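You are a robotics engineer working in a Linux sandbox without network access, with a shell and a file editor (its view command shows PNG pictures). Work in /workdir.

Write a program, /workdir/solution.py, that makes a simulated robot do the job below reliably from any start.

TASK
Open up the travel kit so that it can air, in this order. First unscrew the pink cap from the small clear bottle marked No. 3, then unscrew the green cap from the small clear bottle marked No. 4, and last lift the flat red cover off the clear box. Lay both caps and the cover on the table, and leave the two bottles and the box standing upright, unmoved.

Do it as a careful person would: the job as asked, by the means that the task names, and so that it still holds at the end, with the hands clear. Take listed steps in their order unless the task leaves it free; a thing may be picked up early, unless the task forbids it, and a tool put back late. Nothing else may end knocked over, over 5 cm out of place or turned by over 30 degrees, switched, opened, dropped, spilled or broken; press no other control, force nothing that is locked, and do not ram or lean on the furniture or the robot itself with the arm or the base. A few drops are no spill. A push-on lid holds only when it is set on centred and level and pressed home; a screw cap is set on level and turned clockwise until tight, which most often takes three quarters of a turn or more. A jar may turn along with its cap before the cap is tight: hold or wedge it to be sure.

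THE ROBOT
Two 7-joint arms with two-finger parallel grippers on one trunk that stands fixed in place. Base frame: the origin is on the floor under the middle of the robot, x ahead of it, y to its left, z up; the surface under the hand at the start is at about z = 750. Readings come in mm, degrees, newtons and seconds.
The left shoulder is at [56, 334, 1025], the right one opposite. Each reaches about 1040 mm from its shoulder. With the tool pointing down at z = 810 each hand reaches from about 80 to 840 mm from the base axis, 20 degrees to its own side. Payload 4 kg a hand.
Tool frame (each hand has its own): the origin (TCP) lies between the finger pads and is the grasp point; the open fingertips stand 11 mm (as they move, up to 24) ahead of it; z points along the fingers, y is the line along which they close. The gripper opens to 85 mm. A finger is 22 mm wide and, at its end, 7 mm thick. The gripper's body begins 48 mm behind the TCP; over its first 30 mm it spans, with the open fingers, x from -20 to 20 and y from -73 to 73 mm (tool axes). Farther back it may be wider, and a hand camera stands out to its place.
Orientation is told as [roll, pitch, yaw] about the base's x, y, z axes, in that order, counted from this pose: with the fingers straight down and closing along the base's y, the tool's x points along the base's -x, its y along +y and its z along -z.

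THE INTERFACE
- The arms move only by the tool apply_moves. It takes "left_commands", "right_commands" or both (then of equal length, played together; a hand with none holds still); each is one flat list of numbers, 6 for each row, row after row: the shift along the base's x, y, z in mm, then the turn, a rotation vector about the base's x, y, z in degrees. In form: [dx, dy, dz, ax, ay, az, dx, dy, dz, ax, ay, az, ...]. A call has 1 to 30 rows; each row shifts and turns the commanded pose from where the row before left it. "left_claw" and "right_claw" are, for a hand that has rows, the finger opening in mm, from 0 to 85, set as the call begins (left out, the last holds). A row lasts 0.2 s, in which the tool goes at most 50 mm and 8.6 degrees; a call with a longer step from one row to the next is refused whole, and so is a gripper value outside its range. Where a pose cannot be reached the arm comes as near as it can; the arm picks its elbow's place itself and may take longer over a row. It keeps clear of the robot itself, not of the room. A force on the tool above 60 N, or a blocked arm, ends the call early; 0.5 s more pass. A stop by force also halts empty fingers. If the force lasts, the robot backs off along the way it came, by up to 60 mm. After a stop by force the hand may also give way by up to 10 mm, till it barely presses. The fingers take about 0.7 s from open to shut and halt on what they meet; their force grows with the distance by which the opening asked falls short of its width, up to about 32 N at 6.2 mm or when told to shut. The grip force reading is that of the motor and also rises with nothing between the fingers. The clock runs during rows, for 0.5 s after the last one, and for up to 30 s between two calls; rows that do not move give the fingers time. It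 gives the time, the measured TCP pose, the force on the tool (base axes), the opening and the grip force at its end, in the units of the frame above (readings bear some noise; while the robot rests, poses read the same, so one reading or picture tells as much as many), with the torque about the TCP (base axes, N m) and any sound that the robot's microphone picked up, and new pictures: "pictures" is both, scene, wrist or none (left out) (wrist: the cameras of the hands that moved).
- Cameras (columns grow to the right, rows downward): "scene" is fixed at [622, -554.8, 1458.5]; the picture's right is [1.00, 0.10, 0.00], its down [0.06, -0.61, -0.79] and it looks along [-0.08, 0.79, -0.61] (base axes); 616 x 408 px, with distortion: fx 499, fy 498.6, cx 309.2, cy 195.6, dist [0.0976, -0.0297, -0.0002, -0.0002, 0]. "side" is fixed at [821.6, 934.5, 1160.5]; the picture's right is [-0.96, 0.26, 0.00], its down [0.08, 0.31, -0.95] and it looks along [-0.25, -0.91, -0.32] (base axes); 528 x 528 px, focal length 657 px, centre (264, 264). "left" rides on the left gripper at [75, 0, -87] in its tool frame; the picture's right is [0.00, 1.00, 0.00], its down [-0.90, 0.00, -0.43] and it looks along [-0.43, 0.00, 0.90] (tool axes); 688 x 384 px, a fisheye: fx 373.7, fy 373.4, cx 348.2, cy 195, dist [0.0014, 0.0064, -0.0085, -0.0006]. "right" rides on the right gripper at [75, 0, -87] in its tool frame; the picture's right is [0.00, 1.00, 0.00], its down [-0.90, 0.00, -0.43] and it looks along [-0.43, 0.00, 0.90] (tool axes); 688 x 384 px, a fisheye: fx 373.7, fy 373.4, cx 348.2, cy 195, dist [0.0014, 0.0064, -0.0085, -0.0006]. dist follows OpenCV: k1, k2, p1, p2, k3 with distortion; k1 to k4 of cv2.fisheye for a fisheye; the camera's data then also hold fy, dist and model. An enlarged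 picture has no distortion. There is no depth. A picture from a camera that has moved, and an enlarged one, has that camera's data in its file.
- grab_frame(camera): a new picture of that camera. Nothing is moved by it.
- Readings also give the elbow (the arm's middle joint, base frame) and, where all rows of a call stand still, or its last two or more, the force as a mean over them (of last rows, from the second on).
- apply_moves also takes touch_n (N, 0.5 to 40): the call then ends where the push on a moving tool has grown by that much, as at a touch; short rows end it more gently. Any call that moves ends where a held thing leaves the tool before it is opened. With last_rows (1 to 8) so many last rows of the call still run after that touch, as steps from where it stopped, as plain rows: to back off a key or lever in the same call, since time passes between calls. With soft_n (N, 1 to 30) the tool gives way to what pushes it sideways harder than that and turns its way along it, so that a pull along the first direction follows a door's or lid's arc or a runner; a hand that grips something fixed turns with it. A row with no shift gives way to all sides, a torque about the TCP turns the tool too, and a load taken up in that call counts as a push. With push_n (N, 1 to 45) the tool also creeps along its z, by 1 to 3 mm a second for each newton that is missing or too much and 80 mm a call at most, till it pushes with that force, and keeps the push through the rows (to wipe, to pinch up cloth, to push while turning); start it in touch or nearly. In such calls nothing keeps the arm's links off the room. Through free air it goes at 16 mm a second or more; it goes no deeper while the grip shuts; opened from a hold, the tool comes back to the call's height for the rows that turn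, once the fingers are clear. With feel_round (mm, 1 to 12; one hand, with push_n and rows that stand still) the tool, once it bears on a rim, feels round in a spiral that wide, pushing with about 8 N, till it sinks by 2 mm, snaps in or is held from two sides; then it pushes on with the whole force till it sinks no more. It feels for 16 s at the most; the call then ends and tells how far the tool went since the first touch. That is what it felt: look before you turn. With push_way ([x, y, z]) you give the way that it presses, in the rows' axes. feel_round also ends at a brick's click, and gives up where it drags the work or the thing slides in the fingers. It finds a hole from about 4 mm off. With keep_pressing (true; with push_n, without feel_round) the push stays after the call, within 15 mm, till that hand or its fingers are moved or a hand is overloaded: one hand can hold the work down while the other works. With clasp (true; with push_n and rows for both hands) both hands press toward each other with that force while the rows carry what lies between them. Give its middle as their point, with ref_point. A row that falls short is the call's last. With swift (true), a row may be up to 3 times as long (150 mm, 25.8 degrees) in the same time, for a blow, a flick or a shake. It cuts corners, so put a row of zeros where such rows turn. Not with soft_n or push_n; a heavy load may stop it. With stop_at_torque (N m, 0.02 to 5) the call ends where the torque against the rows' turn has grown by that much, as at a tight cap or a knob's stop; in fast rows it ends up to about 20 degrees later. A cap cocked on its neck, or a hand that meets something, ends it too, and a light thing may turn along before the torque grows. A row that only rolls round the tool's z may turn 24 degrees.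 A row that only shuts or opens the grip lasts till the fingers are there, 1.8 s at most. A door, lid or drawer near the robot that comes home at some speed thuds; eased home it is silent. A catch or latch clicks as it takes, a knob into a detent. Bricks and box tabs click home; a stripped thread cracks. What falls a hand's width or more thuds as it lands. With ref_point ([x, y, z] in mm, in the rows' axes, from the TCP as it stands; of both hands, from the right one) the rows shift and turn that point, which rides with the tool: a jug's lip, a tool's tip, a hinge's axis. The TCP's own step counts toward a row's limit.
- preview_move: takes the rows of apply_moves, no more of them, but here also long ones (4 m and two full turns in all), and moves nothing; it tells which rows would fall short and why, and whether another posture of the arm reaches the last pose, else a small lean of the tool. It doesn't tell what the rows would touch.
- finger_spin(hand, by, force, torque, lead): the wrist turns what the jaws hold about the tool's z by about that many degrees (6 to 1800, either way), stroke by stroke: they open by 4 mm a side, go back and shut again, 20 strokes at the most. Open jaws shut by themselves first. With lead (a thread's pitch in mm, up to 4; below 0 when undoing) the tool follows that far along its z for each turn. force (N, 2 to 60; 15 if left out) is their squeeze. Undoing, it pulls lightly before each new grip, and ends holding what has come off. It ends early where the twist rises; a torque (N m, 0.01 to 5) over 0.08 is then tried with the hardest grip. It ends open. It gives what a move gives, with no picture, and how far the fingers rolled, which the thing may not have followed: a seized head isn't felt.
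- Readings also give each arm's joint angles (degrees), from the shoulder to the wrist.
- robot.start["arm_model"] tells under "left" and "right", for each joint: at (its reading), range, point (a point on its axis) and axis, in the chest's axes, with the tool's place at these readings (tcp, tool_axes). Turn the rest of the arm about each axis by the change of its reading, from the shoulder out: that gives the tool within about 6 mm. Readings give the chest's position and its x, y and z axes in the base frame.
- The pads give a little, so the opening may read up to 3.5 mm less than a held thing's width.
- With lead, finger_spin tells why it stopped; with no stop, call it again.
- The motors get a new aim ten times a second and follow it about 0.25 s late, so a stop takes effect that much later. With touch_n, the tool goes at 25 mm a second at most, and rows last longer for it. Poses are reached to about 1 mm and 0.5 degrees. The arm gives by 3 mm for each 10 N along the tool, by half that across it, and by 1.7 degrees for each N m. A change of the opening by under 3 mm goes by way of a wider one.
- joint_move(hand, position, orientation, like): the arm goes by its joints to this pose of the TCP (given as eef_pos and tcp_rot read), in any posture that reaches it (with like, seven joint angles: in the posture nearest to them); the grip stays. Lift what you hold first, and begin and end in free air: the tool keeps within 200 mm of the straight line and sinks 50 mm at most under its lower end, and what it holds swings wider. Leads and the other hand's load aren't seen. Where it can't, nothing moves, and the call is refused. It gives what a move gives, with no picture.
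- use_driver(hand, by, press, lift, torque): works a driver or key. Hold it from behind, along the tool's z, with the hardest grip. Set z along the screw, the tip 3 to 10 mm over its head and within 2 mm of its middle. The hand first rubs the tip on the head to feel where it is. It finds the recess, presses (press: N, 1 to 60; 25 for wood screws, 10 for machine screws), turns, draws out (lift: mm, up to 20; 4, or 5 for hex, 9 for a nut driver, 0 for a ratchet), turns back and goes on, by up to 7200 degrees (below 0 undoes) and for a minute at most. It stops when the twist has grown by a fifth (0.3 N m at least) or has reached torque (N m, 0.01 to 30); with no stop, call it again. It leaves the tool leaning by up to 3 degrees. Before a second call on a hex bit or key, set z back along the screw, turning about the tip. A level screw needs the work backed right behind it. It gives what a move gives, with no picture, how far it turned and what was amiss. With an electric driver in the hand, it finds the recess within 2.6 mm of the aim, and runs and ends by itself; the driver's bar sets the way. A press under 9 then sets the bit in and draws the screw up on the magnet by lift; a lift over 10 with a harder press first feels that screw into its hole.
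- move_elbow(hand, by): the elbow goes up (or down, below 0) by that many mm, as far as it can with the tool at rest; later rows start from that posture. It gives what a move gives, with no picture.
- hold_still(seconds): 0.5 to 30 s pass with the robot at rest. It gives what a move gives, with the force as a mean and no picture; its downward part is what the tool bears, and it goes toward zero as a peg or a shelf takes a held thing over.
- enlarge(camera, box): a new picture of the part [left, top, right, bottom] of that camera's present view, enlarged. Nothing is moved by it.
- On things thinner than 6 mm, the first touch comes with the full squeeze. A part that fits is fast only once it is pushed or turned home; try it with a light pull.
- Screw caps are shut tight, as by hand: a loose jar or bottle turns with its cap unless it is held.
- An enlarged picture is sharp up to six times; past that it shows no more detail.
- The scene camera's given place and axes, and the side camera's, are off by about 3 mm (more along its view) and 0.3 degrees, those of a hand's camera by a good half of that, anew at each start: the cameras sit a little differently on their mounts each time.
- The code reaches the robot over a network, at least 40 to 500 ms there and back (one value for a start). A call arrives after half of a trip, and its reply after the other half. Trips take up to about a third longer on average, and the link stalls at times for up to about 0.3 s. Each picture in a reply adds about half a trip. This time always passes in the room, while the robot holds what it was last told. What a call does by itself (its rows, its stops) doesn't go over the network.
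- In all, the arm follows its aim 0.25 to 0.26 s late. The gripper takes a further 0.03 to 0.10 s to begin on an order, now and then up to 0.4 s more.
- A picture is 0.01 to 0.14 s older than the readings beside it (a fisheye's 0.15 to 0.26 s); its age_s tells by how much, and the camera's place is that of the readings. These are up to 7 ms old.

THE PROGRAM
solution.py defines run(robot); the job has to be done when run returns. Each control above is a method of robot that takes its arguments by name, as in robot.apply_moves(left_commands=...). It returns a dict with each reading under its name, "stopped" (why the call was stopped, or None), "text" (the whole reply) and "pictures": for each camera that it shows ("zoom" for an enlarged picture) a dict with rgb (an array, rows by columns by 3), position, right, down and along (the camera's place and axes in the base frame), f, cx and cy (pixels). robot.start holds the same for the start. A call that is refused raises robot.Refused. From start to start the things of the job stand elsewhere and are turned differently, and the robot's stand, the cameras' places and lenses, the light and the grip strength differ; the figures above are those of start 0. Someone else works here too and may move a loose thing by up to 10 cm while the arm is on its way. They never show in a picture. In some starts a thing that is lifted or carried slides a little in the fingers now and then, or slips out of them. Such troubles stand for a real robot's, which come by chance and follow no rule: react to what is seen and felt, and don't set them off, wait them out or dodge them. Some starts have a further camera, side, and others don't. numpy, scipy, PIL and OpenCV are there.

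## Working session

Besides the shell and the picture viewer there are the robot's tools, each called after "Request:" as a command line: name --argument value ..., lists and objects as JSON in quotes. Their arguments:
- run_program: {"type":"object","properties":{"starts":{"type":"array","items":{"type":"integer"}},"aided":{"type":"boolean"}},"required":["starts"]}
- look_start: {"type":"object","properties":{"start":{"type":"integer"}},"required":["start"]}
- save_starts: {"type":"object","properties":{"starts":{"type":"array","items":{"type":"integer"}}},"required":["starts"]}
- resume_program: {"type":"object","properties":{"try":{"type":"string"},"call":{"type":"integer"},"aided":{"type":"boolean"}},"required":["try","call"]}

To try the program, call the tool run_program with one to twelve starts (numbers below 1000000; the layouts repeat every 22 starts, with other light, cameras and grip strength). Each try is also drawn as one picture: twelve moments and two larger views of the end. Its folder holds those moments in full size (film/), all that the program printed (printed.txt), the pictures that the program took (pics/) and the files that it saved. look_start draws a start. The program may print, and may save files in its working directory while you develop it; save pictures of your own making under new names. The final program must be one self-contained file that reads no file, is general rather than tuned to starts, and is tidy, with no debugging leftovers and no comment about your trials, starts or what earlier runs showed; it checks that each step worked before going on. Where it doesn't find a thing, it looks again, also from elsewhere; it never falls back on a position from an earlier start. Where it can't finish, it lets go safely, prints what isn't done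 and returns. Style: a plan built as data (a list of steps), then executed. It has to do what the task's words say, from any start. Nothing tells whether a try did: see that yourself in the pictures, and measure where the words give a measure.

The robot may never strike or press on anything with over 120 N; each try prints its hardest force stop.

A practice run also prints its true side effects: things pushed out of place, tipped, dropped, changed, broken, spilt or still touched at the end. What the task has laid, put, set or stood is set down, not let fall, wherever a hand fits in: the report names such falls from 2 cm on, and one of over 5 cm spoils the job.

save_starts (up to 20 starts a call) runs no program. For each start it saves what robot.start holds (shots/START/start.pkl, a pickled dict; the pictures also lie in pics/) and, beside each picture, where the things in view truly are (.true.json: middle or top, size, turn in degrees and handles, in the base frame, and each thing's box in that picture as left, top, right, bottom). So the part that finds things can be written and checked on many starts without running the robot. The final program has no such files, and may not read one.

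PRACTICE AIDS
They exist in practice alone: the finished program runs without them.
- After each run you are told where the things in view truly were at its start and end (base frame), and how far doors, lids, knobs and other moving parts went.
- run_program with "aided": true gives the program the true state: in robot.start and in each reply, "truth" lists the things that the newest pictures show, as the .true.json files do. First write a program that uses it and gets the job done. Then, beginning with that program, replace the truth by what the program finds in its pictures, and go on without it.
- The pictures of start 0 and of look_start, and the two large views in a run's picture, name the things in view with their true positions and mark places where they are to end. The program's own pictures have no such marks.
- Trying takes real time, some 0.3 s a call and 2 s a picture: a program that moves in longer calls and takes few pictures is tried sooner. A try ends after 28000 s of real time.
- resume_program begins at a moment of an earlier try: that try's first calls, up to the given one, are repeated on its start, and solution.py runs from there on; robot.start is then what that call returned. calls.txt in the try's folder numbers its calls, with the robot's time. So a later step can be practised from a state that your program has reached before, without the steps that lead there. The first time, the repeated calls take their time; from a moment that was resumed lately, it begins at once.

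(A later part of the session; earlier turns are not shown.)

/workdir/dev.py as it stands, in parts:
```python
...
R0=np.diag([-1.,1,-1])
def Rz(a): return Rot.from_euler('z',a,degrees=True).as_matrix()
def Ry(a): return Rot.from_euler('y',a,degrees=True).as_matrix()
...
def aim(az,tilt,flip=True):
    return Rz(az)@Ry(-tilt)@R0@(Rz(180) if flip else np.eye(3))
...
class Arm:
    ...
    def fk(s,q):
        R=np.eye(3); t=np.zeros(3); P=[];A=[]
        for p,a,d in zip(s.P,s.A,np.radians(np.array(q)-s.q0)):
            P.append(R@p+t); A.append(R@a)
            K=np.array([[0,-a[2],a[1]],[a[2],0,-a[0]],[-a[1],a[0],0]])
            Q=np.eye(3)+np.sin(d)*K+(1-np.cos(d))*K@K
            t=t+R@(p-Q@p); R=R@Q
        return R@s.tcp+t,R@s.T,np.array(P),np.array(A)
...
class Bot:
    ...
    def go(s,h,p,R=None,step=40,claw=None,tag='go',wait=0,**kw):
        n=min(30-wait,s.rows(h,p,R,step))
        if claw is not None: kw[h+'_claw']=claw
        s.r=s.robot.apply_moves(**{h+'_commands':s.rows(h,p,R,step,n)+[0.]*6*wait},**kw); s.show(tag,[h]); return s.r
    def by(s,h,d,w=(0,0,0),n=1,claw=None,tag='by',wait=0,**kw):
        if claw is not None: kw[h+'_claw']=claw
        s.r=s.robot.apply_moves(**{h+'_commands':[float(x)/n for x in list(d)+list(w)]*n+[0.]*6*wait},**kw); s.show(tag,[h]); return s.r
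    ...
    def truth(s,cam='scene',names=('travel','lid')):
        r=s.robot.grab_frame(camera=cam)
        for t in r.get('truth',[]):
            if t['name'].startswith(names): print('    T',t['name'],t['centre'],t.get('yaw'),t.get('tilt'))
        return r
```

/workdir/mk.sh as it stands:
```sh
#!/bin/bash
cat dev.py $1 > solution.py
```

```bash
cd /workdir; grep TOUCH runs/004_start0/printed.txt | cut -c1-100; python3 - <<'E'
import json,numpy as np,cv2,glob
f=glob.glob('/workdir/runs/004_start0/pics/*zoom.png')[0]
c=json.load(open(f[:-3]+'json')); im=cv2.imread(f); im=cv2.resize(im,None,fx=2,fy=2)
im=np.clip(255*(im/255.)**0.6,0,255).astype(np.uint8)
def pr(p):
    d=np.array(p)-c['position']; return (int(2*(c['cx']+c['f']*d@c['right']/(d@c['along']))),int(2*(c['cy']+c['f']*d@c['down']/(d@c['along']))))
t=np.array([449.5,-97.2,1096.4])
for x in range(-120,101,20): cv2.line(im,pr(t+[x,0,-20]),pr(t+[x,0,260]),(0,255,255) if x==0 else (0,160,0),1)
for z in range(-20,261,20): cv2.line(im,pr(t+[-120,0,z]),pr(t+[100,0,z]),(0,255,255) if z%100==0 else (0,160,0),1)
cv2.imwrite('/workdir/m0.png',im)
E
```

```text
TOUCH t 9.5 l [519.4, 142.3, 838.0] [0.0, 0.3, 0.1] F [-0.5, -0.4, 0.6] T [0.0, -0.02, -0.03] w 0.0 
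TOUCH t 15.7 l [519.3, 159.7, 838.1] [0.0, -0.1, 0.0] F [0.9, 0.6, 0.7] T [0.0, 0.0, 0.0] w 0.0 22.1
TOUCH t 21.3 l [520.0, 162.2, 837.8] [0.0, -0.1, 0.0] F [-0.8, 0.3, 1.0] T [-0.06, 0.04, -0.01] w 0.
TOUCH t 27.0 l [519.0, 167.2, 837.9] [0.0, 0.3, 0.0] F [0.4, 0.8, 0.3] T [0.01, -0.05, 0.0] w 0.0 21
TOUCH t 32.8 l [520.3, 171.6, 837.8] [0.0, -0.2, 0.0] F [0.9, 0.5, 0.8] T [0.02, 0.03, 0.01] w 0.0 2
TOUCH t 37.9 l [518.9, 176.0, 841.9] [0.0, -0.1, 0.0] F [0.0, -0.6, 0.5] T [-0.01, -0.01, 0.0] w 0.0
TOUCH t 43.1 l [519.4, 184.0, 841.7] [0.0, 0.3, 0.0] F [0.9, -0.8, 0.0] T [-0.02, 0.01, 0.0] w 0.0 2
TOUCH t 48.8 l [518.6, 190.3, 841.8] [0.0, -0.1, 0.0] F [-0.5, -1.0, 0.2] T [0.02, -0.01, 0.01] w 0.
TOUCH t 55.1 l [560.1, 140.5, 837.8] [0.0, 0.3, -0.1] F [-0.3, -0.4, 0.4] T [-0.01, 0.01, 0.02] w 0.
TOUCH t 61.1 l [573.6, 142.0, 837.7] [0.1, -0.1, -0.1] F [-0.6, 0.3, 0.3] T [0.04, 0.03, 0.0] w 0.0 
TOUCH t 67.1 l [581.7, 141.3, 837.8] [0.0, 0.4, -0.1] F [-0.6, -0.7, 0.9] T [0.0, -0.01, -0.02] w 0.
TOUCH t 72.4 l [590.8, 140.5, 841.7] [0.0, -0.1, -0.1] F [0.4, -0.4, 1.3] T [0.0, -0.02, -0.01] w 0.
TOUCH t 77.5 l [599.3, 143.0, 841.6] [0.1, 0.0, 0.0] F [-0.2, 0.2, 1.7] T [0.0, -0.02, -0.02] w 0.0 
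TOUCH table t 85.1 l [650.6, 198.7, 773.9] [0.1, 0.0, 0.0] F [0.3, -0.3, -0.9] T [0.04, 0.02, 0.0] w
```

View /workdir/m0.png

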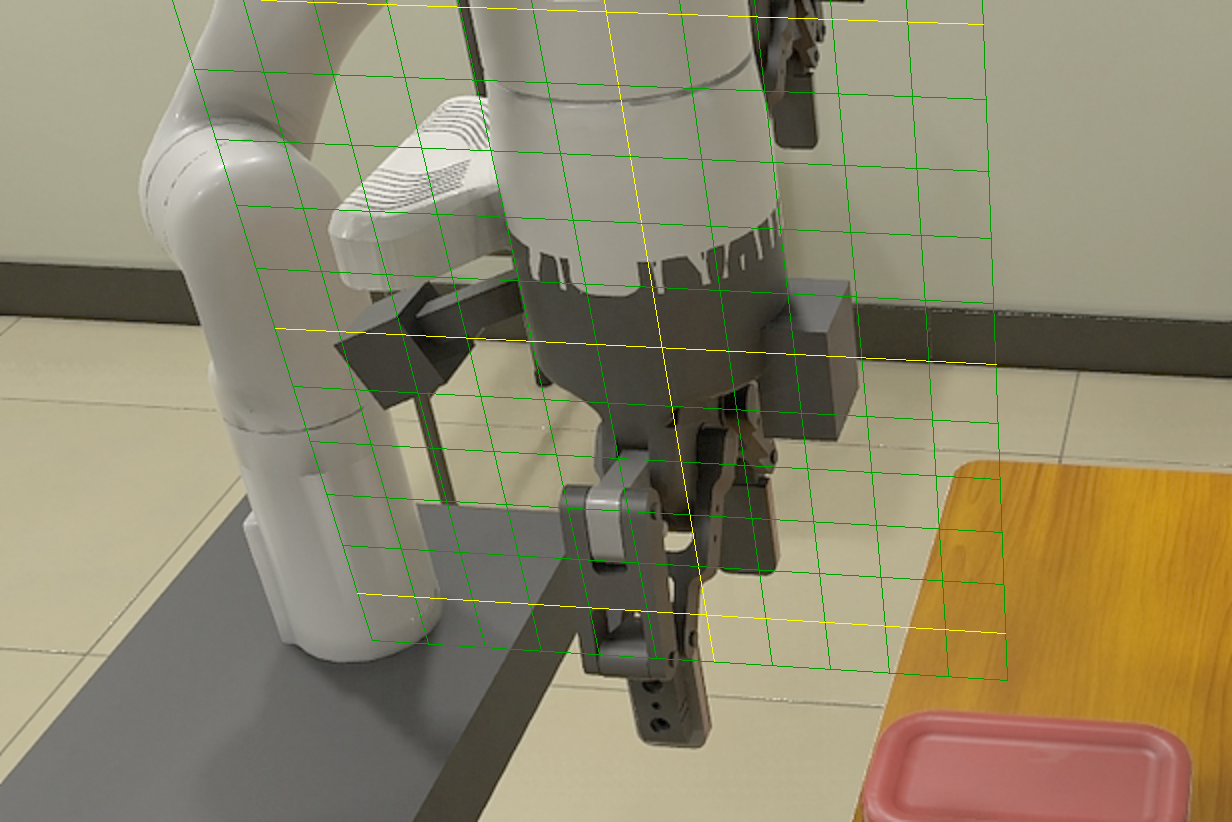

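```bash
cd /workdir; cat > e3.py <<'E'
def run(robot):
    b=Bot(robot)
    b.go('left',[520,186,860],R0,claw=26)
    b.go('left',[520,186,845],R0)
    b.go('left',[520,186,845],R0)
    b.by('left',[0,0,-12],n=12,touch_n=2,tag='TOUCH')
    b.by('left',[0,0,0.5],claw=0,wait=4,pictures='both')
    b.truth()
    for i in range(8):
        b.by('left',[0,0,3],n=2,wait=2)
        b.truth('side',names=('travel box','lid'))
    robot.enlarge(camera='side',box=[235,220,415,400])
    b.by('left',[0,0,-24],n=12,touch_n=3)
    b.by('left',[0,0,0],claw=30,wait=3)
    b.by('left',[0,0,40],n=3)
    b.truth()
E
./mk.sh e3.py
```

```text
(no output)
```

Request:
run_program --starts '[0]' --aided true

```text
start 0: the program ran to its end; ended at 41 s after 27 calls; force stops 0; side effects: none; picture: runs/005_start0/film.png
truly, at the start (base frame, mm): travel bottle middle [840.0, 392.0, 790.0], turned -90.0 degrees; travel bottle middle [780.0, -78.0, 790.0], turned -90.0 degrees; travel box middle [520.0, 142.0, 780.0], turned 0.0 degrees; lid middle [520.0, 142.0, 809.0], turned 0.0 degrees; travel bottle cap middle [780.0, -78.0, 823.0], turned -90.0 degrees
truly, at the end (base frame, mm): travel bottle middle [840.0, 392.0, 790.0], turned -90.0 degrees; travel bottle middle [780.0, -78.0, 790.0], turned -90.0 degrees; travel box middle [518.0, 143.0, 780.0], turned 0.0 degrees; lid middle [518.0, 143.0, 809.0], turned 0.0 degrees; travel bottle cap middle [780.0, -78.0, 823.0], turned -90.0 degrees; travel bottle cap middle [840.0, 392.0, 823.0], turned -90.0 degrees
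.8 q [-19, 58, -71, 94, 58, 70, 115]
    T travel box [519.0, 143.0, 785.0] 0.0 0
    T lid [519.0, 143.0, 814.0] 0.0 0
by t 18.8 l [519.4, 186.2, 846.4] [-0.2, -0.4, 0.0] F [-0.1, -0.4, -0.6] T [0.05, 0.03, 0.02] w 11.8 31.6 q [-19, 58, -71, 94, 58, 71, 115]
    T travel box [519.0, 143.0, 788.0] 0.0 0
    T lid [519.0, 143.0, 817.0] 0.0 0
by t 21.3 l [519.5, 186.3, 848.9] [-0.2, -0.4, 0.0] F [-0.7, 0.0, -1.1] T [0.03, 0.01, -0.05] w 11.8 31.9 q [-19, 58, -71, 94, 58, 71, 115]
    T travel box [518.0, 143.0, 791.0] 0.0 0
    T lid [519.0, 143.0, 820.0] 0.0 0
by t 23.9 l [519.8, 186.2, 851.8] [-0.2, -0.4, 0.0] F [-0.4, 0.2, -0.4] T [0.05, -0.03, 0.0] w 11.8 31.7 q [-19, 58, -71, 94, 58, 71, 115]
    T travel box [519.0, 143.0, 794.0] 0.0 0
    T lid [519.0, 143.0, 823.0] 0.0 0
by t 26.4 l [519.8, 186.8, 855.3] [-0.2, -0.4, 0.0] F [0.1, -0.9, -1.2] T [0.05, -0.02, -0.01] w 11.8 32.3 q [-20, 57, -71, 94, 57, 72, 116]
    T travel box [519.0, 144.0, 797.0] 0.0 0
    T lid [519.0, 144.0, 826.0] 0.0 0
by t 28.8 l [519.9, 185.8, 858.9] [-0.2, -0.3, 0.0] F [-0.3, 0.1, -1.7] T [0.04, 0.0, -0.02] w 11.8 31.8 q [-19, 57, -72, 93, 57, 72, 116]
    T travel box [519.0, 143.0, 801.0] 0.0 0
    T lid [519.0, 143.0, 830.0] 0.0 0
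by t 31.4 l [519.3, 186.2, 861.8] [-0.2, -0.4, 0.0] F [-0.4, 0.0, -0.5] T [0.08, 0.01, -0.03] w 11.8 31.7 q [-20, 57, -72, 93, 57, 72, 116]
    T travel box [518.0, 143.0, 804.0] 0.0 0
    T lid [518.0, 143.0, 833.0] 0.0 0
by t 36.5 l [518.7, 185.4, 838.6] [-0.3, -0.4, 0.0] F [0.6, -0.3, 0.3] T [0.02, -0.09, -0.01] w 11.8 32.0 q [-19, 58, -70, 95, 59, 70, 115]
    !! stopped in row 12 (left hand): the force on the tool changed by as much as was asked; the commanded pose now lies on the row's line, as far along as the tool got ["stopped in row 12 (left hand): the force on the tool changed by as much as was asked; the commanded pose now lies on the row's line, as far along as the tool got"]
by t 38.6 l [518.6, 185.5, 838.6] [-0.3, -0.4, 0.0] F [0.6, -0.2, -0.5] T [-0.03, 0.0, -0.01] w 30.0 0.0 q [-19, 58, -70, 95, 59, 70, 115]
by t 40.2 l [520.5, 185.1, 878.2] [-0.3, -0.5, 0.0] F [0.1, -0.5, -1.2] T [-0.02, 0.01, 0.0] w 30.0 0.0 q [-20, 55, -72, 92, 55, 73, 117]
    T travel bottle [840.0, 392.0, 790.0] -90.0 0
    T travel bottle [780.0, -78.0, 790.0] -90.0 0
    T travel box [518.0, 143.0, 780.0] 0.0 0
    T lid [518.0, 143.0, 809.0] 0.0 0
    T travel bottle cap [780.0, -78.0, 823.0] -90.0 0
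    T travel bottle cap [840.0, 392.0, 823.0] -90.0 0
```

```bash
cd /workdir; D=$(ls -d runs/* | tail -1); cut -c1-150 $D/printed.txt; cp $D/pics/*zoom.png m0.png
```

```text
go t 2.5 l [521.8, 186.9, 857.9] [0.1, 0.2, 0.0] F [-0.2, -0.4, 0.1] T [0.01, -0.02, 0.03] w 26.5 0.0 q [-19, 57, -71, 93, 56, 72, 117]
go t 3.7 l [518.7, 185.5, 845.1] [0.1, 0.1, 0.0] F [0.0, -0.1, 0.0] T [0.01, -0.05, -0.01] w 26.5 0.1 q [-19, 58, -70, 94, 57, 71, 116]
go t 4.9 l [520.1, 186.7, 846.1] [-0.4, -0.5, 0.0] F [0.5, 1.1, -0.3] T [-0.01, -0.01, 0.01] w 26.5 0.1 q [-19, 58, -70, 94, 58, 70, 116]
TOUCH t 8.3 l [520.1, 185.6, 837.7] [-0.4, -0.4, 0.0] F [-0.6, -0.7, 1.1] T [-0.02, -0.02, 0.0] w 26.5 0.0 q [-19, 59, -70, 95, 59, 70, 115]
    !! stopped in row 12 (left hand): the force on the tool changed by as much as was asked; the commanded pose now lies on the row's line, as far alo
by t 10.7 l [520.4, 185.9, 838.6] [-0.3, -0.5, 0.0] F [1.4, 0.7, 2.5] T [0.02, -0.01, 0.01] w 11.8 31.5 q [-19, 59, -70, 95, 59, 70, 115]
    T travel bottle [840.0, 392.0, 790.0] -90.0 0
    T travel bottle [780.0, -78.0, 790.0] -90.0 0
    T travel box [520.0, 143.0, 781.0] 0.0 1
    T lid [520.0, 143.0, 810.0] 0.0 1
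    T travel bottle cap [780.0, -78.0, 823.0] -90.0 0
    T travel bottle cap [840.0, 392.0, 823.0] -90.0 0
by t 13.7 l [520.0, 186.1, 839.9] [-0.2, -0.3, 0.0] F [0.4, 0.5, -0.5] T [0.11, 0.03, 0.02] w 11.8 31.9 q [-19, 59, -70, 95, 59, 70, 115]
    T travel box [519.0, 143.0, 782.0] 0.0 0
    T lid [519.0, 143.0, 811.0] 0.0 0
by t 16.3 l [519.6, 185.9, 842.6] [-0.2, -0.4, 0.0] F [-0.2, -0.1, -1.7] T [0.03, 0.0, 0.02] w 11.8 31.8 q [-19, 58, -71, 94, 58, 70, 115]
    T travel box [519.0, 143.0, 785.0] 0.0 0
    T lid [519.0, 143.0, 814.0] 0.0 0
by t 18.8 l [519.4, 186.2, 846.4] [-0.2, -0.4, 0.0] F [-0.1, -0.4, -0.6] T [0.05, 0.03, 0.02] w 11.8 31.6 q [-19, 58, -71, 94, 58, 71, 115]
    T travel box [519.0, 143.0, 788.0] 0.0 0
    T lid [519.0, 143.0, 817.0] 0.0 0
by t 21.3 l [519.5, 186.3, 848.9] [-0.2, -0.4, 0.0] F [-0.7, 0.0, -1.1] T [0.03, 0.01, -0.05] w 11.8 31.9 q [-19, 58, -71, 94, 58, 71, 115]
    T travel box [518.0, 143.0, 791.0] 0.0 0
    T lid [519.0, 143.0, 820.0] 0.0 0
by t 23.9 l [519.8, 186.2, 851.8] [-0.2, -0.4, 0.0] F [-0.4, 0.2, -0.4] T [0.05, -0.03, 0.0] w 11.8 31.7 q [-19, 58, -71, 94, 58, 71, 115]
    T travel box [519.0, 143.0, 794.0] 0.0 0
    T lid [519.0, 143.0, 823.0] 0.0 0
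by t 26.4 l [519.8, 186.8, 855.3] [-0.2, -0.4, 0.0] F [0.1, -0.9, -1.2] T [0.05, -0.02, -0.01] w 11.8 32.3 q [-20, 57, -71, 94, 57, 72, 116]
    T travel box [519.0, 144.0, 797.0] 0.0 0
    T lid [519.0, 144.0, 826.0] 0.0 0
by t 28.8 l [519.9, 185.8, 858.9] [-0.2, -0.3, 0.0] F [-0.3, 0.1, -1.7] T [0.04, 0.0, -0.02] w 11.8 31.8 q [-19, 57, -72, 93, 57, 72, 116]
    T travel box [519.0, 143.0, 801.0] 0.0 0
    T lid [519.0, 143.0, 830.0] 0.0 0
by t 31.4 l [519.3, 186.2, 861.8] [-0.2, -0.4, 0.0] F [-0.4, 0.0, -0.5] T [0.08, 0.01, -0.03] w 11.8 31.7 q [-20, 57, -72, 93, 57, 72, 116]
    T travel box [518.0, 143.0, 804.0] 0.0 0
    T lid [518.0, 143.0, 833.0] 0.0 0
by t 36.5 l [518.7, 185.4, 838.6] [-0.3, -0.4, 0.0] F [0.6, -0.3, 0.3] T [0.02, -0.09, -0.01] w 11.8 32.0 q [-19, 58, -70, 95, 59, 70, 115]
    !! stopped in row 12 (left hand): the force on the tool changed by as much as was asked; the commanded pose now lies on the row's line, as far alo
by t 38.6 l [518.6, 185.5, 838.6] [-0.3, -0.4, 0.0] F [0.6, -0.2, -0.5] T [-0.03, 0.0, -0.01] w 30.0 0.0 q [-19, 58, -70, 95, 59, 70, 115]
by t 40.2 l [520.5, 185.1, 878.2] [-0.3, -0.5, 0.0] F [0.1, -0.5, -1.2] T [-0.02, 0.01, 0.0] w 30.0 0.0 q [-20, 55, -72, 92, 55, 73, 117]
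    T travel bottle [840.0, 392.0, 790.0] -90.0 0
    T travel bottle [780.0, -78.0, 790.0] -90.0 0
    T travel box [518.0, 143.0, 780.0] 0.0 0
    T lid [518.0, 143.0, 809.0] 0.0 0
    T travel bottle cap [780.0, -78.0, 823.0] -90.0 0
    T travel bottle cap [840.0, 392.0, 823.0] -90.0 0
```

View /workdir/m0.png

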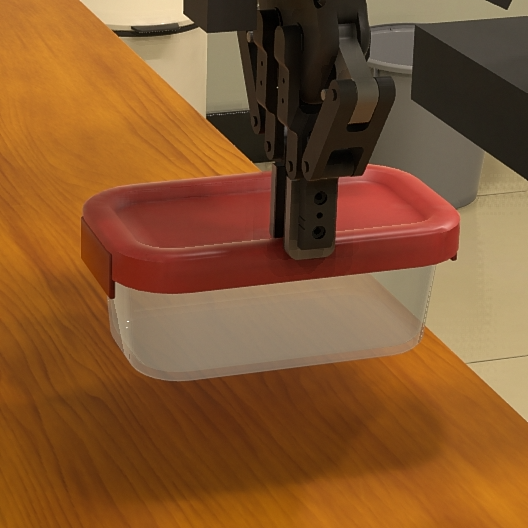

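```bash
cd /workdir; cat > t1.py <<'E'
import json,numpy as np,cv2,pickle
from dev import *
def bp(c,u,v,ax,val):
    d=np.array(c['along'])+np.array(c['right'])*(u-c['cx'])/c['f']+np.array(c['down'])*(v-c['cy'])/c['f']
    p=np.array(c['position']); return (p+d*(val-p[ax])/d[ax]).round(1)
c=json.load(open('runs/003_start0/pics/009_zoom.json'))
print('side: near bottom edge',bp(c,280,381,2,750),'far bottom',bp(c,260,297,2,752),'skirt bottom',bp(c,290,269,1,191),'ends',bp(c,62,335,2,750),bp(c,456,345,2,750))
c=json.load(open('runs/003_start0/pics/011_zoom.json'))
print('scene: near bottom',bp(c,1530-1232,342,2,750),'skirt',bp(c,1530-1232,282,1,93))
c=json.load(open('runs/003_start0/pics/010_zoom.json'))
for n,u,v in[('capL',790,140),('capR',927,120),('bodyL',785,300),('bodyR',963,290),('shoulderL',779,225),('shoulderR',953,203)]:
    print(n,bp(c,u-616,v,1,392))
s=pickle.load(open('shots/0/start.pkl','rb'))
A={h:Arm(s['arm_model'][h],np.array(s['chest position'])) for h in('left','right')}
for h in A:
    p,R,P,Ax=A[h].fk([0,0,0,0,0,0,0]); print(h,p.round(1),P.round(1),Ax.round(2),R.round(2))
c=s['scene'] if 'scene' in s else s['pictures']['scene']
print('shelf', bp(c,72,162,2,865),bp(c,166,166,2,865), bp(c,0,225,2,865),bp(c,75,350,2,865))
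E
python3 t1.py
```

```text
side: near bottom edge [521.6 178.4 750. ] far bottom [505.2 113.2 752. ] skirt bottom [524.3 191.  800.1] ends [587.3 121.1 750. ] [447.8 168.2 750. ]
scene: near bottom [525.1 104.  750. ] skirt [527.5  93.  796.9]
capL [849.7 392.  819.8]
capR [824.4 392.  819.8]
bodyL [853.7 392.  784.8]
bodyR [820.5 392.  780.7]
shoulderL [853.4 392.  801.6]
shoulderR [820.9 392.  800.6]
left [  60.   328.6 2069.3] [[  60.   330.1  896.3]
 [  60.   335.5 1024.7]
 [  60.1  341.9 1235.1]
 [  60.1  335.4 1445.4]
 [  60.1  329.  1653.9]
 [  60.   328.8 1759.8]
 [  60.   328.6 1927.3]] [[ 0.  0. -1.]
 [-0.  1.  0.]
 [ 0. -0.  1.]
 [ 0.  1.  0.]
 [ 0. -0.  1.]
 [ 0.  1.  0.]
 [-0. -0.  1.]] [[-1. -0. -0.]
 [ 0. -1. -0.]
 [-0. -0.  1.]]
right [  59.9 -328.5 2069.2] [[  60.  -329.9  896.3]
 [  60.  -335.3 1024.7]
 [  60.  -341.7 1235.1]
 [  60.1 -335.2 1445.4]
 [  60.1 -328.8 1653.9]
 [  60.  -328.7 1759.7]
 [  59.9 -328.6 1927.2]] [[ 0.  0.  1.]
 [ 0.  1.  0.]
 [-0.  0. -1.]
 [ 0.  1. -0.]
 [ 0. -0. -1.]
 [ 0.  1. -0.]
 [-0. -0. -1.]] [[-1. -0.  0.]
 [ 0. -1.  0.]
 [ 0.  0.  1.]]
shelf [ 33.3 273.1 865. ] [237.  278.2 865. ] [ -0.   65.7 865. ] [ 257.6 -173.   865. ]
```

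```bash
cd /workdir; cat > e4.py <<'E'
def run(robot):
    b=Bot(robot)
    T=lambda: b.truth('right',names=('travel bottle',))
    b.by('right',[0,0,0],w=[0,0,0])
    b.by('right',[0,0,0],w=[0,0,-120],n=15)
    R=Rz(-120)@R0
    b.go('right',[730,-319,900],R,claw=50,pictures='wrist')
    b.go('right',[730,-319,860],R)
    b.go('right',[730,-319,837],R,step=10)
    b.by('right',[0,0,0],claw=0,wait=5,pictures='both')
    T()
    for push in (10,20,30,40):
        b.by('right',[0,0,0],n=8,push_n=push,tag=f'push{push}')
        for k in range(2):
            b.by('right',[0,0,0],w=[0,0,10],n=5,push_n=push,tag=f'turn{push}')
            T()
    b.by('right',[0,0,0],claw=50,wait=5)
    b.by('right',[0,0,60],n=5)
    T()
E
./mk.sh e4.py; cat > last.sh <<'E'
#!/bin/bash
D=$(ls -d /workdir/runs/* | tail -1); echo $D; cut -c1-${1:-160} $D/printed.txt
E
chmod +x last.sh
```

```text
(no output)
```

Request:
run_program --starts '[1]' --aided true

```text
start 1: the program ran to its end; ended at 42 s after 30 calls; force stops 0; side effects: none; picture: runs/006_start1/film.png
truly, at the start (base frame, mm): travel bottle middle [790.0, 151.0, 790.0], turned -90.0 degrees; travel bottle middle [730.0, -319.0, 790.0], turned -90.0 degrees; travel box middle [470.0, -99.0, 780.0], turned 0.0 degrees; lid middle [470.0, -99.0, 809.0], turned 0.0 degrees; travel bottle cap middle [790.0, 151.0, 823.0], turned -90.0 degrees; travel bottle cap middle [730.0, -319.0, 823.0], turned -90.0 degrees
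truly, at the end (base frame, mm): travel bottle middle [790.0, 151.0, 790.0], turned -90.0 degrees; travel bottle middle [740.0, -319.0, 790.0], turned -13.0 degrees; travel box middle [470.0, -99.0, 780.0], turned 0.0 degrees; travel bottle cap middle [740.0, -319.0, 823.0], turned -13.0 degrees; lens case cap middle [915.0, -525.0, 783.0], turned -90.0 degrees; lens case middle [915.0, -525.0, 768.0], turned -90.0 degrees; microfibre cloth middle [743.0, -592.0, 753.0], its own corners [[654.0, -510.0, 753.0], [660.0, -676.0, 753.0], [827.0, -672.0, 753.0], [821.0, -506.0, 753.0]], 100% lying open; lid middle [470.0, -99.0, 809.0], turned 0.0 degrees; travel bottle cap middle [790.0, 151.0, 823.0], turned -90.0 degrees; travel bottle cap middle [1091.0, -375.0, 823.0], turned -115.0 degrees; travel bottle middle [1091.0, -375.0, 790.0], turned -115.0 degrees; small funnel middle [1020.0, -535.0, 778.0], turned -90.0 degrees; waste beaker middle [950.0, -625.0, 797.0], turned -90.0 degrees; travel bottle cap middle [1096.0, -457.0, 823.0], turned -128.0 degrees; travel bottle middle [1096.0, -457.0, 790.0], turned -128.0 degrees
9, 0.12, -0.03] w 26.1 29.2 q [-9, 64, -34, 44, 32, 76, 104]
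    T travel bottle [790.0, 151.0, 790.0] -90.0 0
    T travel bottle [738.0, -319.0, 789.0] -31.0 0
    T travel bottle cap [738.0, -319.0, 823.0] -31.0 1
    T travel bottle cap [790.0, 151.0, 823.0] -90.0 0
    T travel bottle cap [1091.0, -375.0, 823.0] -115.0 0
    T travel bottle [1091.0, -375.0, 790.0] -115.0 0
    T travel bottle cap [1096.0, -457.0, 823.0] -128.0 0
    T travel bottle [1096.0, -457.0, 790.0] -128.0 0
push40 t 33.2 r [738.2, -319.2, 830.3] [1.2, -1.1, -60.3] F [-3.0, 0.1, 40.9] T [-0.15, 0.32, 0.0] w 26.1 28.9 q [-9, 65, -34, 44, 32, 75, 105]
turn40 t 35.0 r [738.2, -318.9, 830.2] [1.2, -1.3, -50.7] F [-2.2, 0.9, 40.0] T [-0.09, 0.25, -0.05] w 25.7 28.7 q [-10, 65, -36, 44, 34, 75, 114]
    T travel bottle [790.0, 151.0, 790.0] -90.0 0
    T travel bottle [739.0, -319.0, 789.0] -23.0 1
    T travel bottle cap [739.0, -319.0, 823.0] -22.0 1
    T travel bottle cap [790.0, 151.0, 823.0] -90.0 0
    T travel bottle cap [1091.0, -375.0, 823.0] -115.0 0
    T travel bottle [1091.0, -375.0, 790.0] -115.0 0
    T travel bottle cap [1096.0, -457.0, 823.0] -128.0 0
    T travel bottle [1096.0, -457.0, 790.0] -128.0 0
turn40 t 36.9 r [738.3, -318.8, 830.2] [1.2, -1.4, -40.8] F [-3.0, 0.5, 42.1] T [-0.13, 0.31, -0.08] w 25.7 29.0 q [-10, 65, -37, 44, 35, 75, 123]
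    T travel bottle [790.0, 151.0, 790.0] -90.0 0
    T travel bottle [739.0, -319.0, 789.0] -13.0 1
    T travel bottle cap [739.0, -319.0, 823.0] -13.0 1
    T travel bottle cap [790.0, 151.0, 823.0] -90.0 0
    T travel bottle cap [1091.0, -375.0, 823.0] -115.0 0
    T travel bottle [1091.0, -375.0, 790.0] -115.0 0
    T travel bottle cap [1096.0, -457.0, 823.0] -128.0 0
    T travel bottle [1096.0, -457.0, 790.0] -128.0 0
by t 40.3 r [738.8, -319.4, 830.8] [1.2, -1.5, -40.7] F [0.6, 0.1, 0.3] T [0.03, -0.02, -0.03] w 49.5 0.0 q [-10, 65, -37, 44, 35, 75, 123]
by t 42.0 r [730.9, -318.3, 855.8] [0.2, -0.2, -40.1] F [-0.2, 0.5, -0.4] T [-0.01, -0.02, 0.0] w 49.5 0.1 q [-10, 64, -37, 42, 34, 80, 125]
    T travel bottle [790.0, 151.0, 790.0] -90.0 0
    T travel bottle [740.0, -319.0, 790.0] -13.0 0
    T travel bottle cap [740.0, -319.0, 823.0] -13.0 0
    T travel bottle cap [790.0, 151.0, 823.0] -90.0 0
    T travel bottle cap [1091.0, -375.0, 823.0] -115.0 0
    T travel bottle [1091.0, -375.0, 790.0] -115.0 0
    T travel bottle cap [1096.0, -457.0, 823.0] -128.0 0
    T travel bottle [1096.0, -457.0, 790.0] -128.0 0
```

```bash
cd /workdir; ./last.sh | grep -v "790.0, 151"
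```

```text
/workdir/runs/006_start1
by t 0.9 r [475.1, -264.2, 1061.5] [0.0, -0.1, 0.0] F [-0.2, -0.4, -0.4] T [0.03, -0.03, 0.0] w 85.2 0.1 q [-32, 27, -65, 84, 25, 84, 146]
by t 4.6 r [475.3, -264.1, 1060.6] [-0.1, -0.2, -120.3] F [0.5, -1.0, -0.3] T [0.01, 0.02, 0.0] w 85.2 0.2 q [-15, 18, -34, 84, 10, 80, 40]
go t 6.8 r [728.0, -318.1, 902.8] [-0.1, 0.2, -119.7] F [0.3, -0.7, 0.8] T [-0.04, 0.0, -0.01] w 50.7 0.0 q [-6, 60, -26, 38, 22, 85, 50]
go t 8.0 r [730.5, -318.7, 859.1] [0.0, 0.2, -119.8] F [-0.1, 0.0, -0.3] T [0.0, 0.01, -0.03] w 50.2 0.0 q [-7, 62, -26, 42, 23, 79, 49]
go t 9.3 r [731.0, -319.4, 835.7] [0.1, -0.3, -120.3] F [-0.7, 0.8, 0.9] T [-0.01, 0.01, -0.02] w 50.4 0.1 q [-6, 63, -25, 43, 23, 76, 48]
by t 11.6 r [731.0, -319.0, 835.9] [0.2, -0.2, -120.3] F [-0.2, 0.6, 0.3] T [0.06, 0.03, 0.0] w 26.1 29.2 q [-6, 63, -25, 43, 23, 76, 48]
    T travel bottle [730.0, -319.0, 790.0] -90.0 1
    T travel bottle cap [731.0, -320.0, 824.0] -90.0 1
    T travel bottle cap [1091.0, -375.0, 823.0] -115.0 0
    T travel bottle [1091.0, -375.0, 790.0] -115.0 0
    T travel bottle cap [1096.0, -457.0, 823.0] -128.0 0
    T travel bottle [1096.0, -457.0, 790.0] -128.0 0
push10 t 14.3 r [732.2, -319.3, 835.2] [0.3, -0.1, -120.3] F [-0.4, -0.3, 9.6] T [0.03, 0.08, 0.0] w 26.1 28.7 q [-7, 63, -25, 43, 23, 76, 48]
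turn10 t 16.0 r [732.5, -319.4, 835.2] [0.6, -0.1, -110.5] F [0.1, 0.6, 10.4] T [0.03, 0.01, -0.03] w 26.1 28.8 q [-7, 63, -27, 44, 25, 76, 57]
    T travel bottle [732.0, -320.0, 789.0] -80.0 0
    T travel bottle cap [733.0, -320.0, 823.0] -80.0 0
    T travel bottle cap [1091.0, -375.0, 823.0] -115.0 0
    T travel bottle [1091.0, -375.0, 790.0] -115.0 0
    T travel bottle cap [1096.0, -457.0, 823.0] -128.0 0
    T travel bottle [1096.0, -457.0, 790.0] -128.0 0
turn10 t 18.0 r [732.6, -319.5, 835.2] [0.6, -0.2, -100.4] F [-0.1, -0.5, 10.3] T [-0.01, -0.03, -0.04] w 26.1 28.7 q [-8, 63, -28, 44, 26, 76, 67]
    T travel bottle [733.0, -320.0, 789.0] -70.0 0
    T travel bottle cap [733.0, -320.0, 823.0] -70.0 0
    T travel bottle cap [1091.0, -375.0, 823.0] -115.0 0
    T travel bottle [1091.0, -375.0, 790.0] -115.0 0
    T travel bottle cap [1096.0, -457.0, 823.0] -128.0 0
    T travel bottle [1096.0, -457.0, 790.0] -128.0 0
push20 t 20.6 r [734.0, -319.8, 835.0] [0.7, 0.0, -100.2] F [-2.7, -0.3, 20.0] T [0.0, 0.21, 0.02] w 26.1 28.8 q [-8, 63, -28, 43, 26, 76, 67]
turn20 t 22.4 r [734.8, -319.3, 835.1] [1.1, -0.3, -90.2] F [-0.8, -0.3, 19.3] T [-0.02, 0.01, 0.0] w 26.1 29.0 q [-8, 63, -30, 44, 28, 75, 76]
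    T travel bottle [735.0, -320.0, 789.0] -60.0 0
    T travel bottle cap [735.0, -320.0, 823.0] -60.0 0
    T travel bottle cap [1091.0, -375.0, 823.0] -115.0 0
    T travel bottle [1091.0, -375.0, 790.0] -115.0 0
    T travel bottle cap [1096.0, -457.0, 823.0] -128.0 0
    T travel bottle [1096.0, -457.0, 790.0] -128.0 0
turn20 t 24.4 r [735.0, -318.8, 835.1] [1.2, -0.5, -80.3] F [0.3, 0.2, 20.2] T [-0.01, -0.01, -0.01] w 26.1 29.1 q [-8, 64, -31, 44, 29, 75, 86]
    T travel bottle [736.0, -320.0, 789.0] -50.0 0
    T travel bottle cap [735.0, -319.0, 823.0] -50.0 0
    T travel bottle cap [1091.0, -375.0, 823.0] -115.0 0
    T travel bottle [1091.0, -375.0, 790.0] -115.0 0
    T travel bottle cap [1096.0, -457.0, 823.0] -128.0 0
    T travel bottle [1096.0, -457.0, 790.0] -128.0 0
push30 t 27.0 r [736.0, -319.1, 834.9] [1.2, -0.4, -80.3] F [-2.1, -0.1, 29.8] T [0.04, 0.21, -0.02] w 26.1 28.8 q [-8, 64, -31, 44, 29, 76, 86]
turn30 t 28.7 r [736.3, -319.0, 834.8] [1.7, -0.5, -70.5] F [-1.9, 0.1, 30.4] T [0.01, 0.22, -0.02] w 26.1 28.5 q [-9, 64, -33, 45, 30, 75, 95]
    T travel bottle [737.0, -319.0, 789.0] -40.0 1
    T travel bottle cap [737.0, -319.0, 823.0] -40.0 1
    T travel bottle cap [1091.0, -375.0, 823.0] -115.0 0
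    T travel bottle [1091.0, -375.0, 790.0] -115.0 0
    T travel bottle cap [1096.0, -457.0, 823.0] -128.0 0
    T travel bottle [1096.0, -457.0, 790.0] -128.0 0
turn30 t 30.7 r [737.0, -318.4, 834.9] [1.4, -0.9, -60.7] F [-1.0, 1.1, 29.7] T [0.09, 0.12, -0.03] w 26.1 29.2 q [-9, 64, -34, 44, 32, 76, 104]
    T travel bottle [738.0, -319.0, 789.0] -31.0 0
    T travel bottle cap [738.0, -319.0, 823.0] -31.0 1
    T travel bottle cap [1091.0, -375.0, 823.0] -115.0 0
    T travel bottle [1091.0, -375.0, 790.0] -115.0 0
    T travel bottle cap [1096.0, -457.0, 823.0] -128.0 0
    T travel bottle [1096.0, -457.0, 790.0] -128.0 0
push40 t 33.2 r [738.2, -319.2, 830.3] [1.2, -1.1, -60.3] F [-3.0, 0.1, 40.9] T [-0.15, 0.32, 0.0] w 26.1 28.9 q [-9, 65, -34, 44, 32, 75, 105]
turn40 t 35.0 r [738.2, -318.9, 830.2] [1.2, -1.3, -50.7] F [-2.2, 0.9, 40.0] T [-0.09, 0.25, -0.05] w 25.7 28.7 q [-10, 65, -36, 44, 34, 75, 114]
    T travel bottle [739.0, -319.0, 789.0] -23.0 1
    T travel bottle cap [739.0, -319.0, 823.0] -22.0 1
    T travel bottle cap [1091.0, -375.0, 823.0] -115.0 0
    T travel bottle [1091.0, -375.0, 790.0] -115.0 0
    T travel bottle cap [1096.0, -457.0, 823.0] -128.0 0
    T travel bottle [1096.0, -457.0, 790.0] -128.0 0
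turn40 t 36.9 r [738.3, -318.8, 830.2] [1.2, -1.4, -40.8] F [-3.0, 0.5, 42.1] T [-0.13, 0.31, -0.08] w 25.7 29.0 q [-10, 65, -37, 44, 35, 75, 123]
    T travel bottle [739.0, -319.0, 789.0] -13.0 1
    T travel bottle cap [739.0, -319.0, 823.0] -13.0 1
    T travel bottle cap [1091.0, -375.0, 823.0] -115.0 0
    T travel bottle [1091.0, -375.0, 790.0] -115.0 0
    T travel bottle cap [1096.0, -457.0, 823.0] -128.0 0
    T travel bottle [1096.0, -457.0, 790.0] -128.0 0
by t 40.3 r [738.8, -319.4, 830.8] [1.2, -1.5, -40.7] F [0.6, 0.1, 0.3] T [0.03, -0.02, -0.03] w 49.5 0.0 q [-10, 65, -37, 44, 35, 75, 123]
by t 42.0 r [730.9, -318.3, 855.8] [0.2, -0.2, -40.1] F [-0.2, 0.5, -0.4] T [-0.01, -0.02, 0.0] w 49.5 0.1 q [-10, 64, -37, 42, 34, 80, 125]
    T travel bottle [740.0, -319.0, 790.0] -13.0 0
    T travel bottle cap [740.0, -319.0, 823.0] -13.0 0
    T travel bottle cap [1091.0, -375.0, 823.0] -115.0 0
    T travel bottle [1091.0, -375.0, 790.0] -115.0 0
    T travel bottle cap [1096.0, -457.0, 823.0] -128.0 0
    T travel bottle [1096.0, -457.0, 790.0] -128.0 0
```

```bash
cd /workdir; cat > kin.py <<'E'
import numpy as np, pickle, json, glob
from dev import *
from scipy.spatial import cKDTree
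s=pickle.load(open('shots/0/start.pkl','rb'))
ARM={h:Arm(s['arm_model'][h],np.array(s['chest position'])) for h in('left','right')}
SG={'left':(-1,1,1,1),'right':(1,-1,-1,-1)}
SH={'left':np.array([60,330,1024.7]),'right':np.array([60,-330,1024.7])}
LU,LF,LH=420.8,314.4,309.5
def postures(h,p,R,sw):
    """analytic postures for swivel angle sw (0 = elbow up)"""
    S=SH[h]; W=p-LH*R[:,2]; d=W-S; L=np.linalg.norm(d)
    if L>LU+LF-1: return []
    u=d/L; a=(LU**2-LF**2+L*L)/(2*L); r=np.sqrt(max(LU**2-a*a,0))
    up=np.array([0,0,1.])-u[2]*u; up/=np.linalg.norm(up); sd=np.cross(up,u)
    E=S+a*u+r*(np.cos(np.radians(sw))*up+np.sin(np.radians(sw))*sd)
    e=(E-S)/LU; f=(W-E)/LF
    a1=np.degrees(np.arctan2(e[1],e[0])); q2=np.degrees(np.arccos(e[2]))
    M=Rz(a1)@Ry(q2); g=M.T@f
    a3=np.degrees(np.arctan2(g[1],g[0])); q4=np.degrees(np.arccos(g[2]))
    M=M@Rz(a3)@Ry(q4); g=M.T@R[:,2]; out=[]
    for sg in(1,-1):
        a5=np.degrees(np.arctan2(sg*g[1],sg*g[0])); q6=sg*np.degrees(np.arccos(np.clip(g[2],-1,1)))
        N=(M@Rz(a5)@Ry(q6)).T@R@Rz(180); a7=np.degrees(np.arctan2(N[1,0],N[0,0]))
        k=SG[h]; out.append((np.array([k[0]*a1,q2,k[1]*a3,q4,k[2]*a5,q6,k[3]*a7]),E,W))
    return out
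def box(x,y,z,st=7):
    ax=[np.linspace(a,b,max(2,int((b-a)/st)+1)) for a,b in(x,y,z)]
    G=np.stack(np.meshgrid(*ax,indexing='ij'),-1); m=np.ones(G.shape[:3],bool); m[1:-1,1:-1,1:-1]=False
    return G[m]
def cyl(r,z0,z1):
    a=np.linspace(0,2*np.pi,32,endpoint=False); return np.array([[r*np.cos(t),r*np.sin(t),z] for z in np.arange(z0,z1+1,8) for t in a])
def handpts(w):
    tip=11+13*np.sqrt(max(0,1-(w/85)**2)); P=[]
    for sg in(1,-1):
        P.append(box((-11,11),(w/2,w/2+7),(tip-38,tip),4)*[1,sg,1])
        P.append(box((-14,14),(w/2+2,w/2+22),(tip-50,tip-36),5)*[1,sg,1])
        P.append(box((-20,20),(w/2-3,w/2+25),(tip-62,tip-44),5)*[1,sg,1])
    yb=58+15*w/85
    P+= [box((-20,20),(-yb,yb),(-85,-44)),cyl(38,-140,-82),cyl(46,-350,-140),box((-58,-35),(-20,20),(-118,-78)),box((55,90),(-22,22),(-118,-75)),box((40,88),(-48,48),(-165,-130))]
    return np.concatenate(P)
def layout(i):
    th={}
    for f in glob.glob(f'shots/{i}/pics/*.true.json'):
        for t in json.load(open(f))['things']: th[t['name']]=t
    b=np.array(th['lid']['centre'][:2]); return b,b+[320,250],b+[260,-220]
E
cat > t2.py <<'E'
from kin import *
for h in ARM:
    p=np.array([700,100,800.]); R=aim(20,60)
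    for q,E,W in postures(h,p,R,20):
        p1,R1,P,_=ARM[h].fk(q); print(h,q.round(),p1.round(),np.abs(R1-R).max().round(3))
H=handpts(34); T=handpts(38); 
for pitch,hh in[(15,790),(20,786),(25,784),(30,782)]:
    R=aim(0,90-pitch); ph=np.array([0,0,hh])-6*R[:,2]; HP=ph+H@R.T; tree=cKDTree(HP)
    print('pitch',pitch,'table clearance',HP[:,2].min()-750,'top near',HP[np.hypot(HP[:,0],HP[:,1])<45][:,2].max())
    for tilt in(0,20,30,40,50,60,70):
      for flip in (True,False):
        row=[]
        for az in range(0,181,15):
            R2=aim(az,tilt,flip); pt=np.array([0,0,825.])-14*R2[:,2]
            row.append(int(tree.query(pt+T@R2.T)[0].min()))
        print('   tilt',tilt,flip,row)
E
python3 t2.py
```

```text
left [  26.   62.  -23.   94.  111.   66. -144.] [698. 101. 804.] 0.0
left [ 26.  62. -23.  94. -69. -66.  36.] [698. 101. 804.] 0.0
right [ 55.  63.  22.  91. 159.  27. 169.] [701. 102. 796.] 0.0
right [ 55.  63.  22.  91. -21. -27. -11.] [701. 102. 796.] 0.0
pitch 15 table clearance 5.717101863845755 top near 822.2594687809074
   tilt 0 True [8, 4, 2, 2, 0, 1, 2, 1, 0, 2, 2, 4, 6]
   tilt 0 False [6, 4, 2, 2, 0, 1, 2, 1, 0, 2, 2, 4, 8]
   tilt 20 True [2, 1, 0, 1, 1, 1, 1, 1, 2, 1, 3, 5, 8]
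   tilt 20 False [1, 0, 1, 1, 1, 1, 1, 1, 2, 1, 3, 5, 8]
   tilt 30 True [1, 1, 0, 0, 1, 1, 1, 2, 2, 2, 3, 6, 9]
   tilt 30 False [0, 1, 0, 0, 1, 1, 1, 2, 2, 2, 3, 6, 9]
   tilt 40 True [0, 1, 0, 1, 1, 2, 2, 2, 1, 1, 3, 7, 10]
   tilt 40 False [0, 1, 1, 1, 1, 2, 2, 2, 1, 1, 3, 7, 10]
   tilt 50 True [1, 0, 0, 1, 0, 2, 4, 2, 0, 1, 3, 7, 9]
   tilt 50 False [0, 0, 0, 1, 0, 2, 4, 2, 0, 1, 3, 7, 9]
   tilt 60 True [0, 0, 0, 1, 1, 2, 2, 2, 1, 2, 3, 6, 9]
   tilt 60 False [0, 0, 0, 1, 1, 2, 2, 2, 1, 2, 3, 6, 9]
   tilt 70 True [1, 0, 0, 0, 0, 0, 1, 2, 2, 1, 2, 5, 9]
   tilt 70 False [0, 0, 0, 0, 0, 0, 1, 2, 2, 1, 2, 5, 9]
pitch 20 table clearance 10.227520033773544 top near 821.8948595820016
   tilt 0 True [7, 3, 2, 1, 1, 1, 2, 1, 1, 1, 2, 1, 2]
   tilt 0 False [2, 1, 2, 1, 1, 1, 2, 1, 1, 1, 2, 3, 7]
   tilt 20 True [1, 1, 1, 2, 1, 1, 1, 2, 0, 2, 3, 6, 8]
   tilt 20 False [1, 1, 1, 2, 1, 1, 1, 2, 0, 2, 3, 6, 8]
   tilt 30 True [0, 0, 0, 0, 0, 1, 2, 1, 1, 1, 4, 7, 10]
   tilt 30 False [0, 0, 0, 0, 0, 1, 2, 1, 1, 1, 4, 7, 10]
   tilt 40 True [0, 0, 0, 0, 0, 2, 1, 2, 2, 1, 3, 7, 11]
   tilt 40 False [0, 0, 0, 0, 0, 2, 1, 2, 2, 1, 3, 7, 11]
   tilt 50 True [0, 1, 0, 0, 0, 0, 5, 1, 2, 2, 3, 7, 12]
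   tilt 50 False [0, 1, 1, 0, 0, 0, 5, 1, 2, 2, 3, 7, 12]
   tilt 60 True [0, 0, 1, 0, 1, 1, 4, 2, 2, 1, 2, 7, 12]
   tilt 60 False [0, 0, 1, 0, 1, 1, 4, 2, 2, 1, 2, 7, 12]
   tilt 70 True [1, 0, 0, 1, 1, 0, 1, 1, 1, 1, 1, 6, 10]
   tilt 70 False [1, 0, 0, 1, 1, 0, 1, 1, 1, 1, 1, 6, 10]
pitch 25 table clearance 16.882154580199995 top near 902.8285442434368
   tilt 0 True [5, 3, 0, 1, 0, 1, 2, 1, 0, 1, 0, 2, 1]
   tilt 0 False [1, 2, 0, 1, 0, 1, 2, 1, 0, 1, 0, 3, 5]
   tilt 20 True [1, 0, 1, 0, 0, 0, 1, 1, 2, 1, 3, 5, 7]
   tilt 20 False [0, 0, 1, 0, 0, 0, 1, 1, 2, 1, 3, 5, 7]
   tilt 30 True [0, 0, 0, 0, 1, 0, 1, 1, 1, 1, 3, 6, 9]
   tilt 30 False [0, 0, 0, 0, 1, 0, 1, 1, 1, 1, 3, 6, 9]
   tilt 40 True [0, 0, 0, 1, 0, 2, 1, 2, 1, 1, 3, 6, 10]
   tilt 40 False [0, 0, 0, 1, 0, 2, 1, 2, 1, 1, 3, 6, 10]
   tilt 50 True [1, 0, 0, 0, 1, 1, 3, 1, 1, 1, 2, 6, 11]
   tilt 50 False [1, 0, 0, 0, 1, 1, 3, 1, 1, 1, 2, 6, 11]
   tilt 60 True [1, 0, 0, 0, 0, 1, 1, 2, 2, 1, 1, 5, 11]
   tilt 60 False [0, 0, 0, 0, 0, 1, 1, 2, 2, 1, 1, 5, 11]
   tilt 70 True [0, 0, 0, 0, 0, 1, 0, 1, 2, 1, 2, 4, 9]
   tilt 70 False [0, 0, 0, 0, 0, 1, 0, 1, 2, 1, 2, 4, 9]
pitch 30 table clearance 14.016372154928604 top near 911.1922863405995
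   tilt 0 True [3, 1, 0, 1, 0, 1, 2, 1, 0, 1, 0, 1, 0]
   tilt 0 False [0, 1, 0, 1, 0, 1, 2, 1, 0, 1, 0, 1, 3]
   tilt 20 True [0, 0, 0, 0, 0, 1, 1, 1, 0, 1, 2, 4, 7]
   tilt 20 False [0, 0, 0, 0, 0, 1, 1, 1, 0, 1, 2, 4, 7]
   tilt 30 True [0, 0, 0, 0, 1, 1, 1, 1, 0, 1, 2, 5, 8]
   tilt 30 False [0, 0, 0, 0, 1, 1, 1, 1, 0, 1, 2, 5, 8]
   tilt 40 True [0, 0, 0, 0, 0, 1, 0, 1, 1, 1, 2, 5, 9]
   tilt 40 False [0, 0, 0, 0, 0, 1, 0, 1, 1, 1, 2, 5, 9]
   tilt 50 True [0, 0, 0, 0, 1, 0, 2, 2, 0, 1, 2, 4, 9]
   tilt 50 False [0, 0, 0, 0, 1, 0, 2, 2, 0, 1, 2, 4, 9]
   tilt 60 True [1, 0, 0, 1, 0, 1, 2, 1, 1, 0, 2, 3, 9]
   tilt 60 False [0, 0, 0, 1, 0, 1, 2, 1, 1, 0, 2, 3, 9]
   tilt 70 True [0, 0, 0, 0, 0, 1, 0, 1, 0, 0, 0, 3, 8]
   tilt 70 False [0, 0, 0, 0, 0, 1, 0, 1, 0, 0, 0, 3, 8]
```

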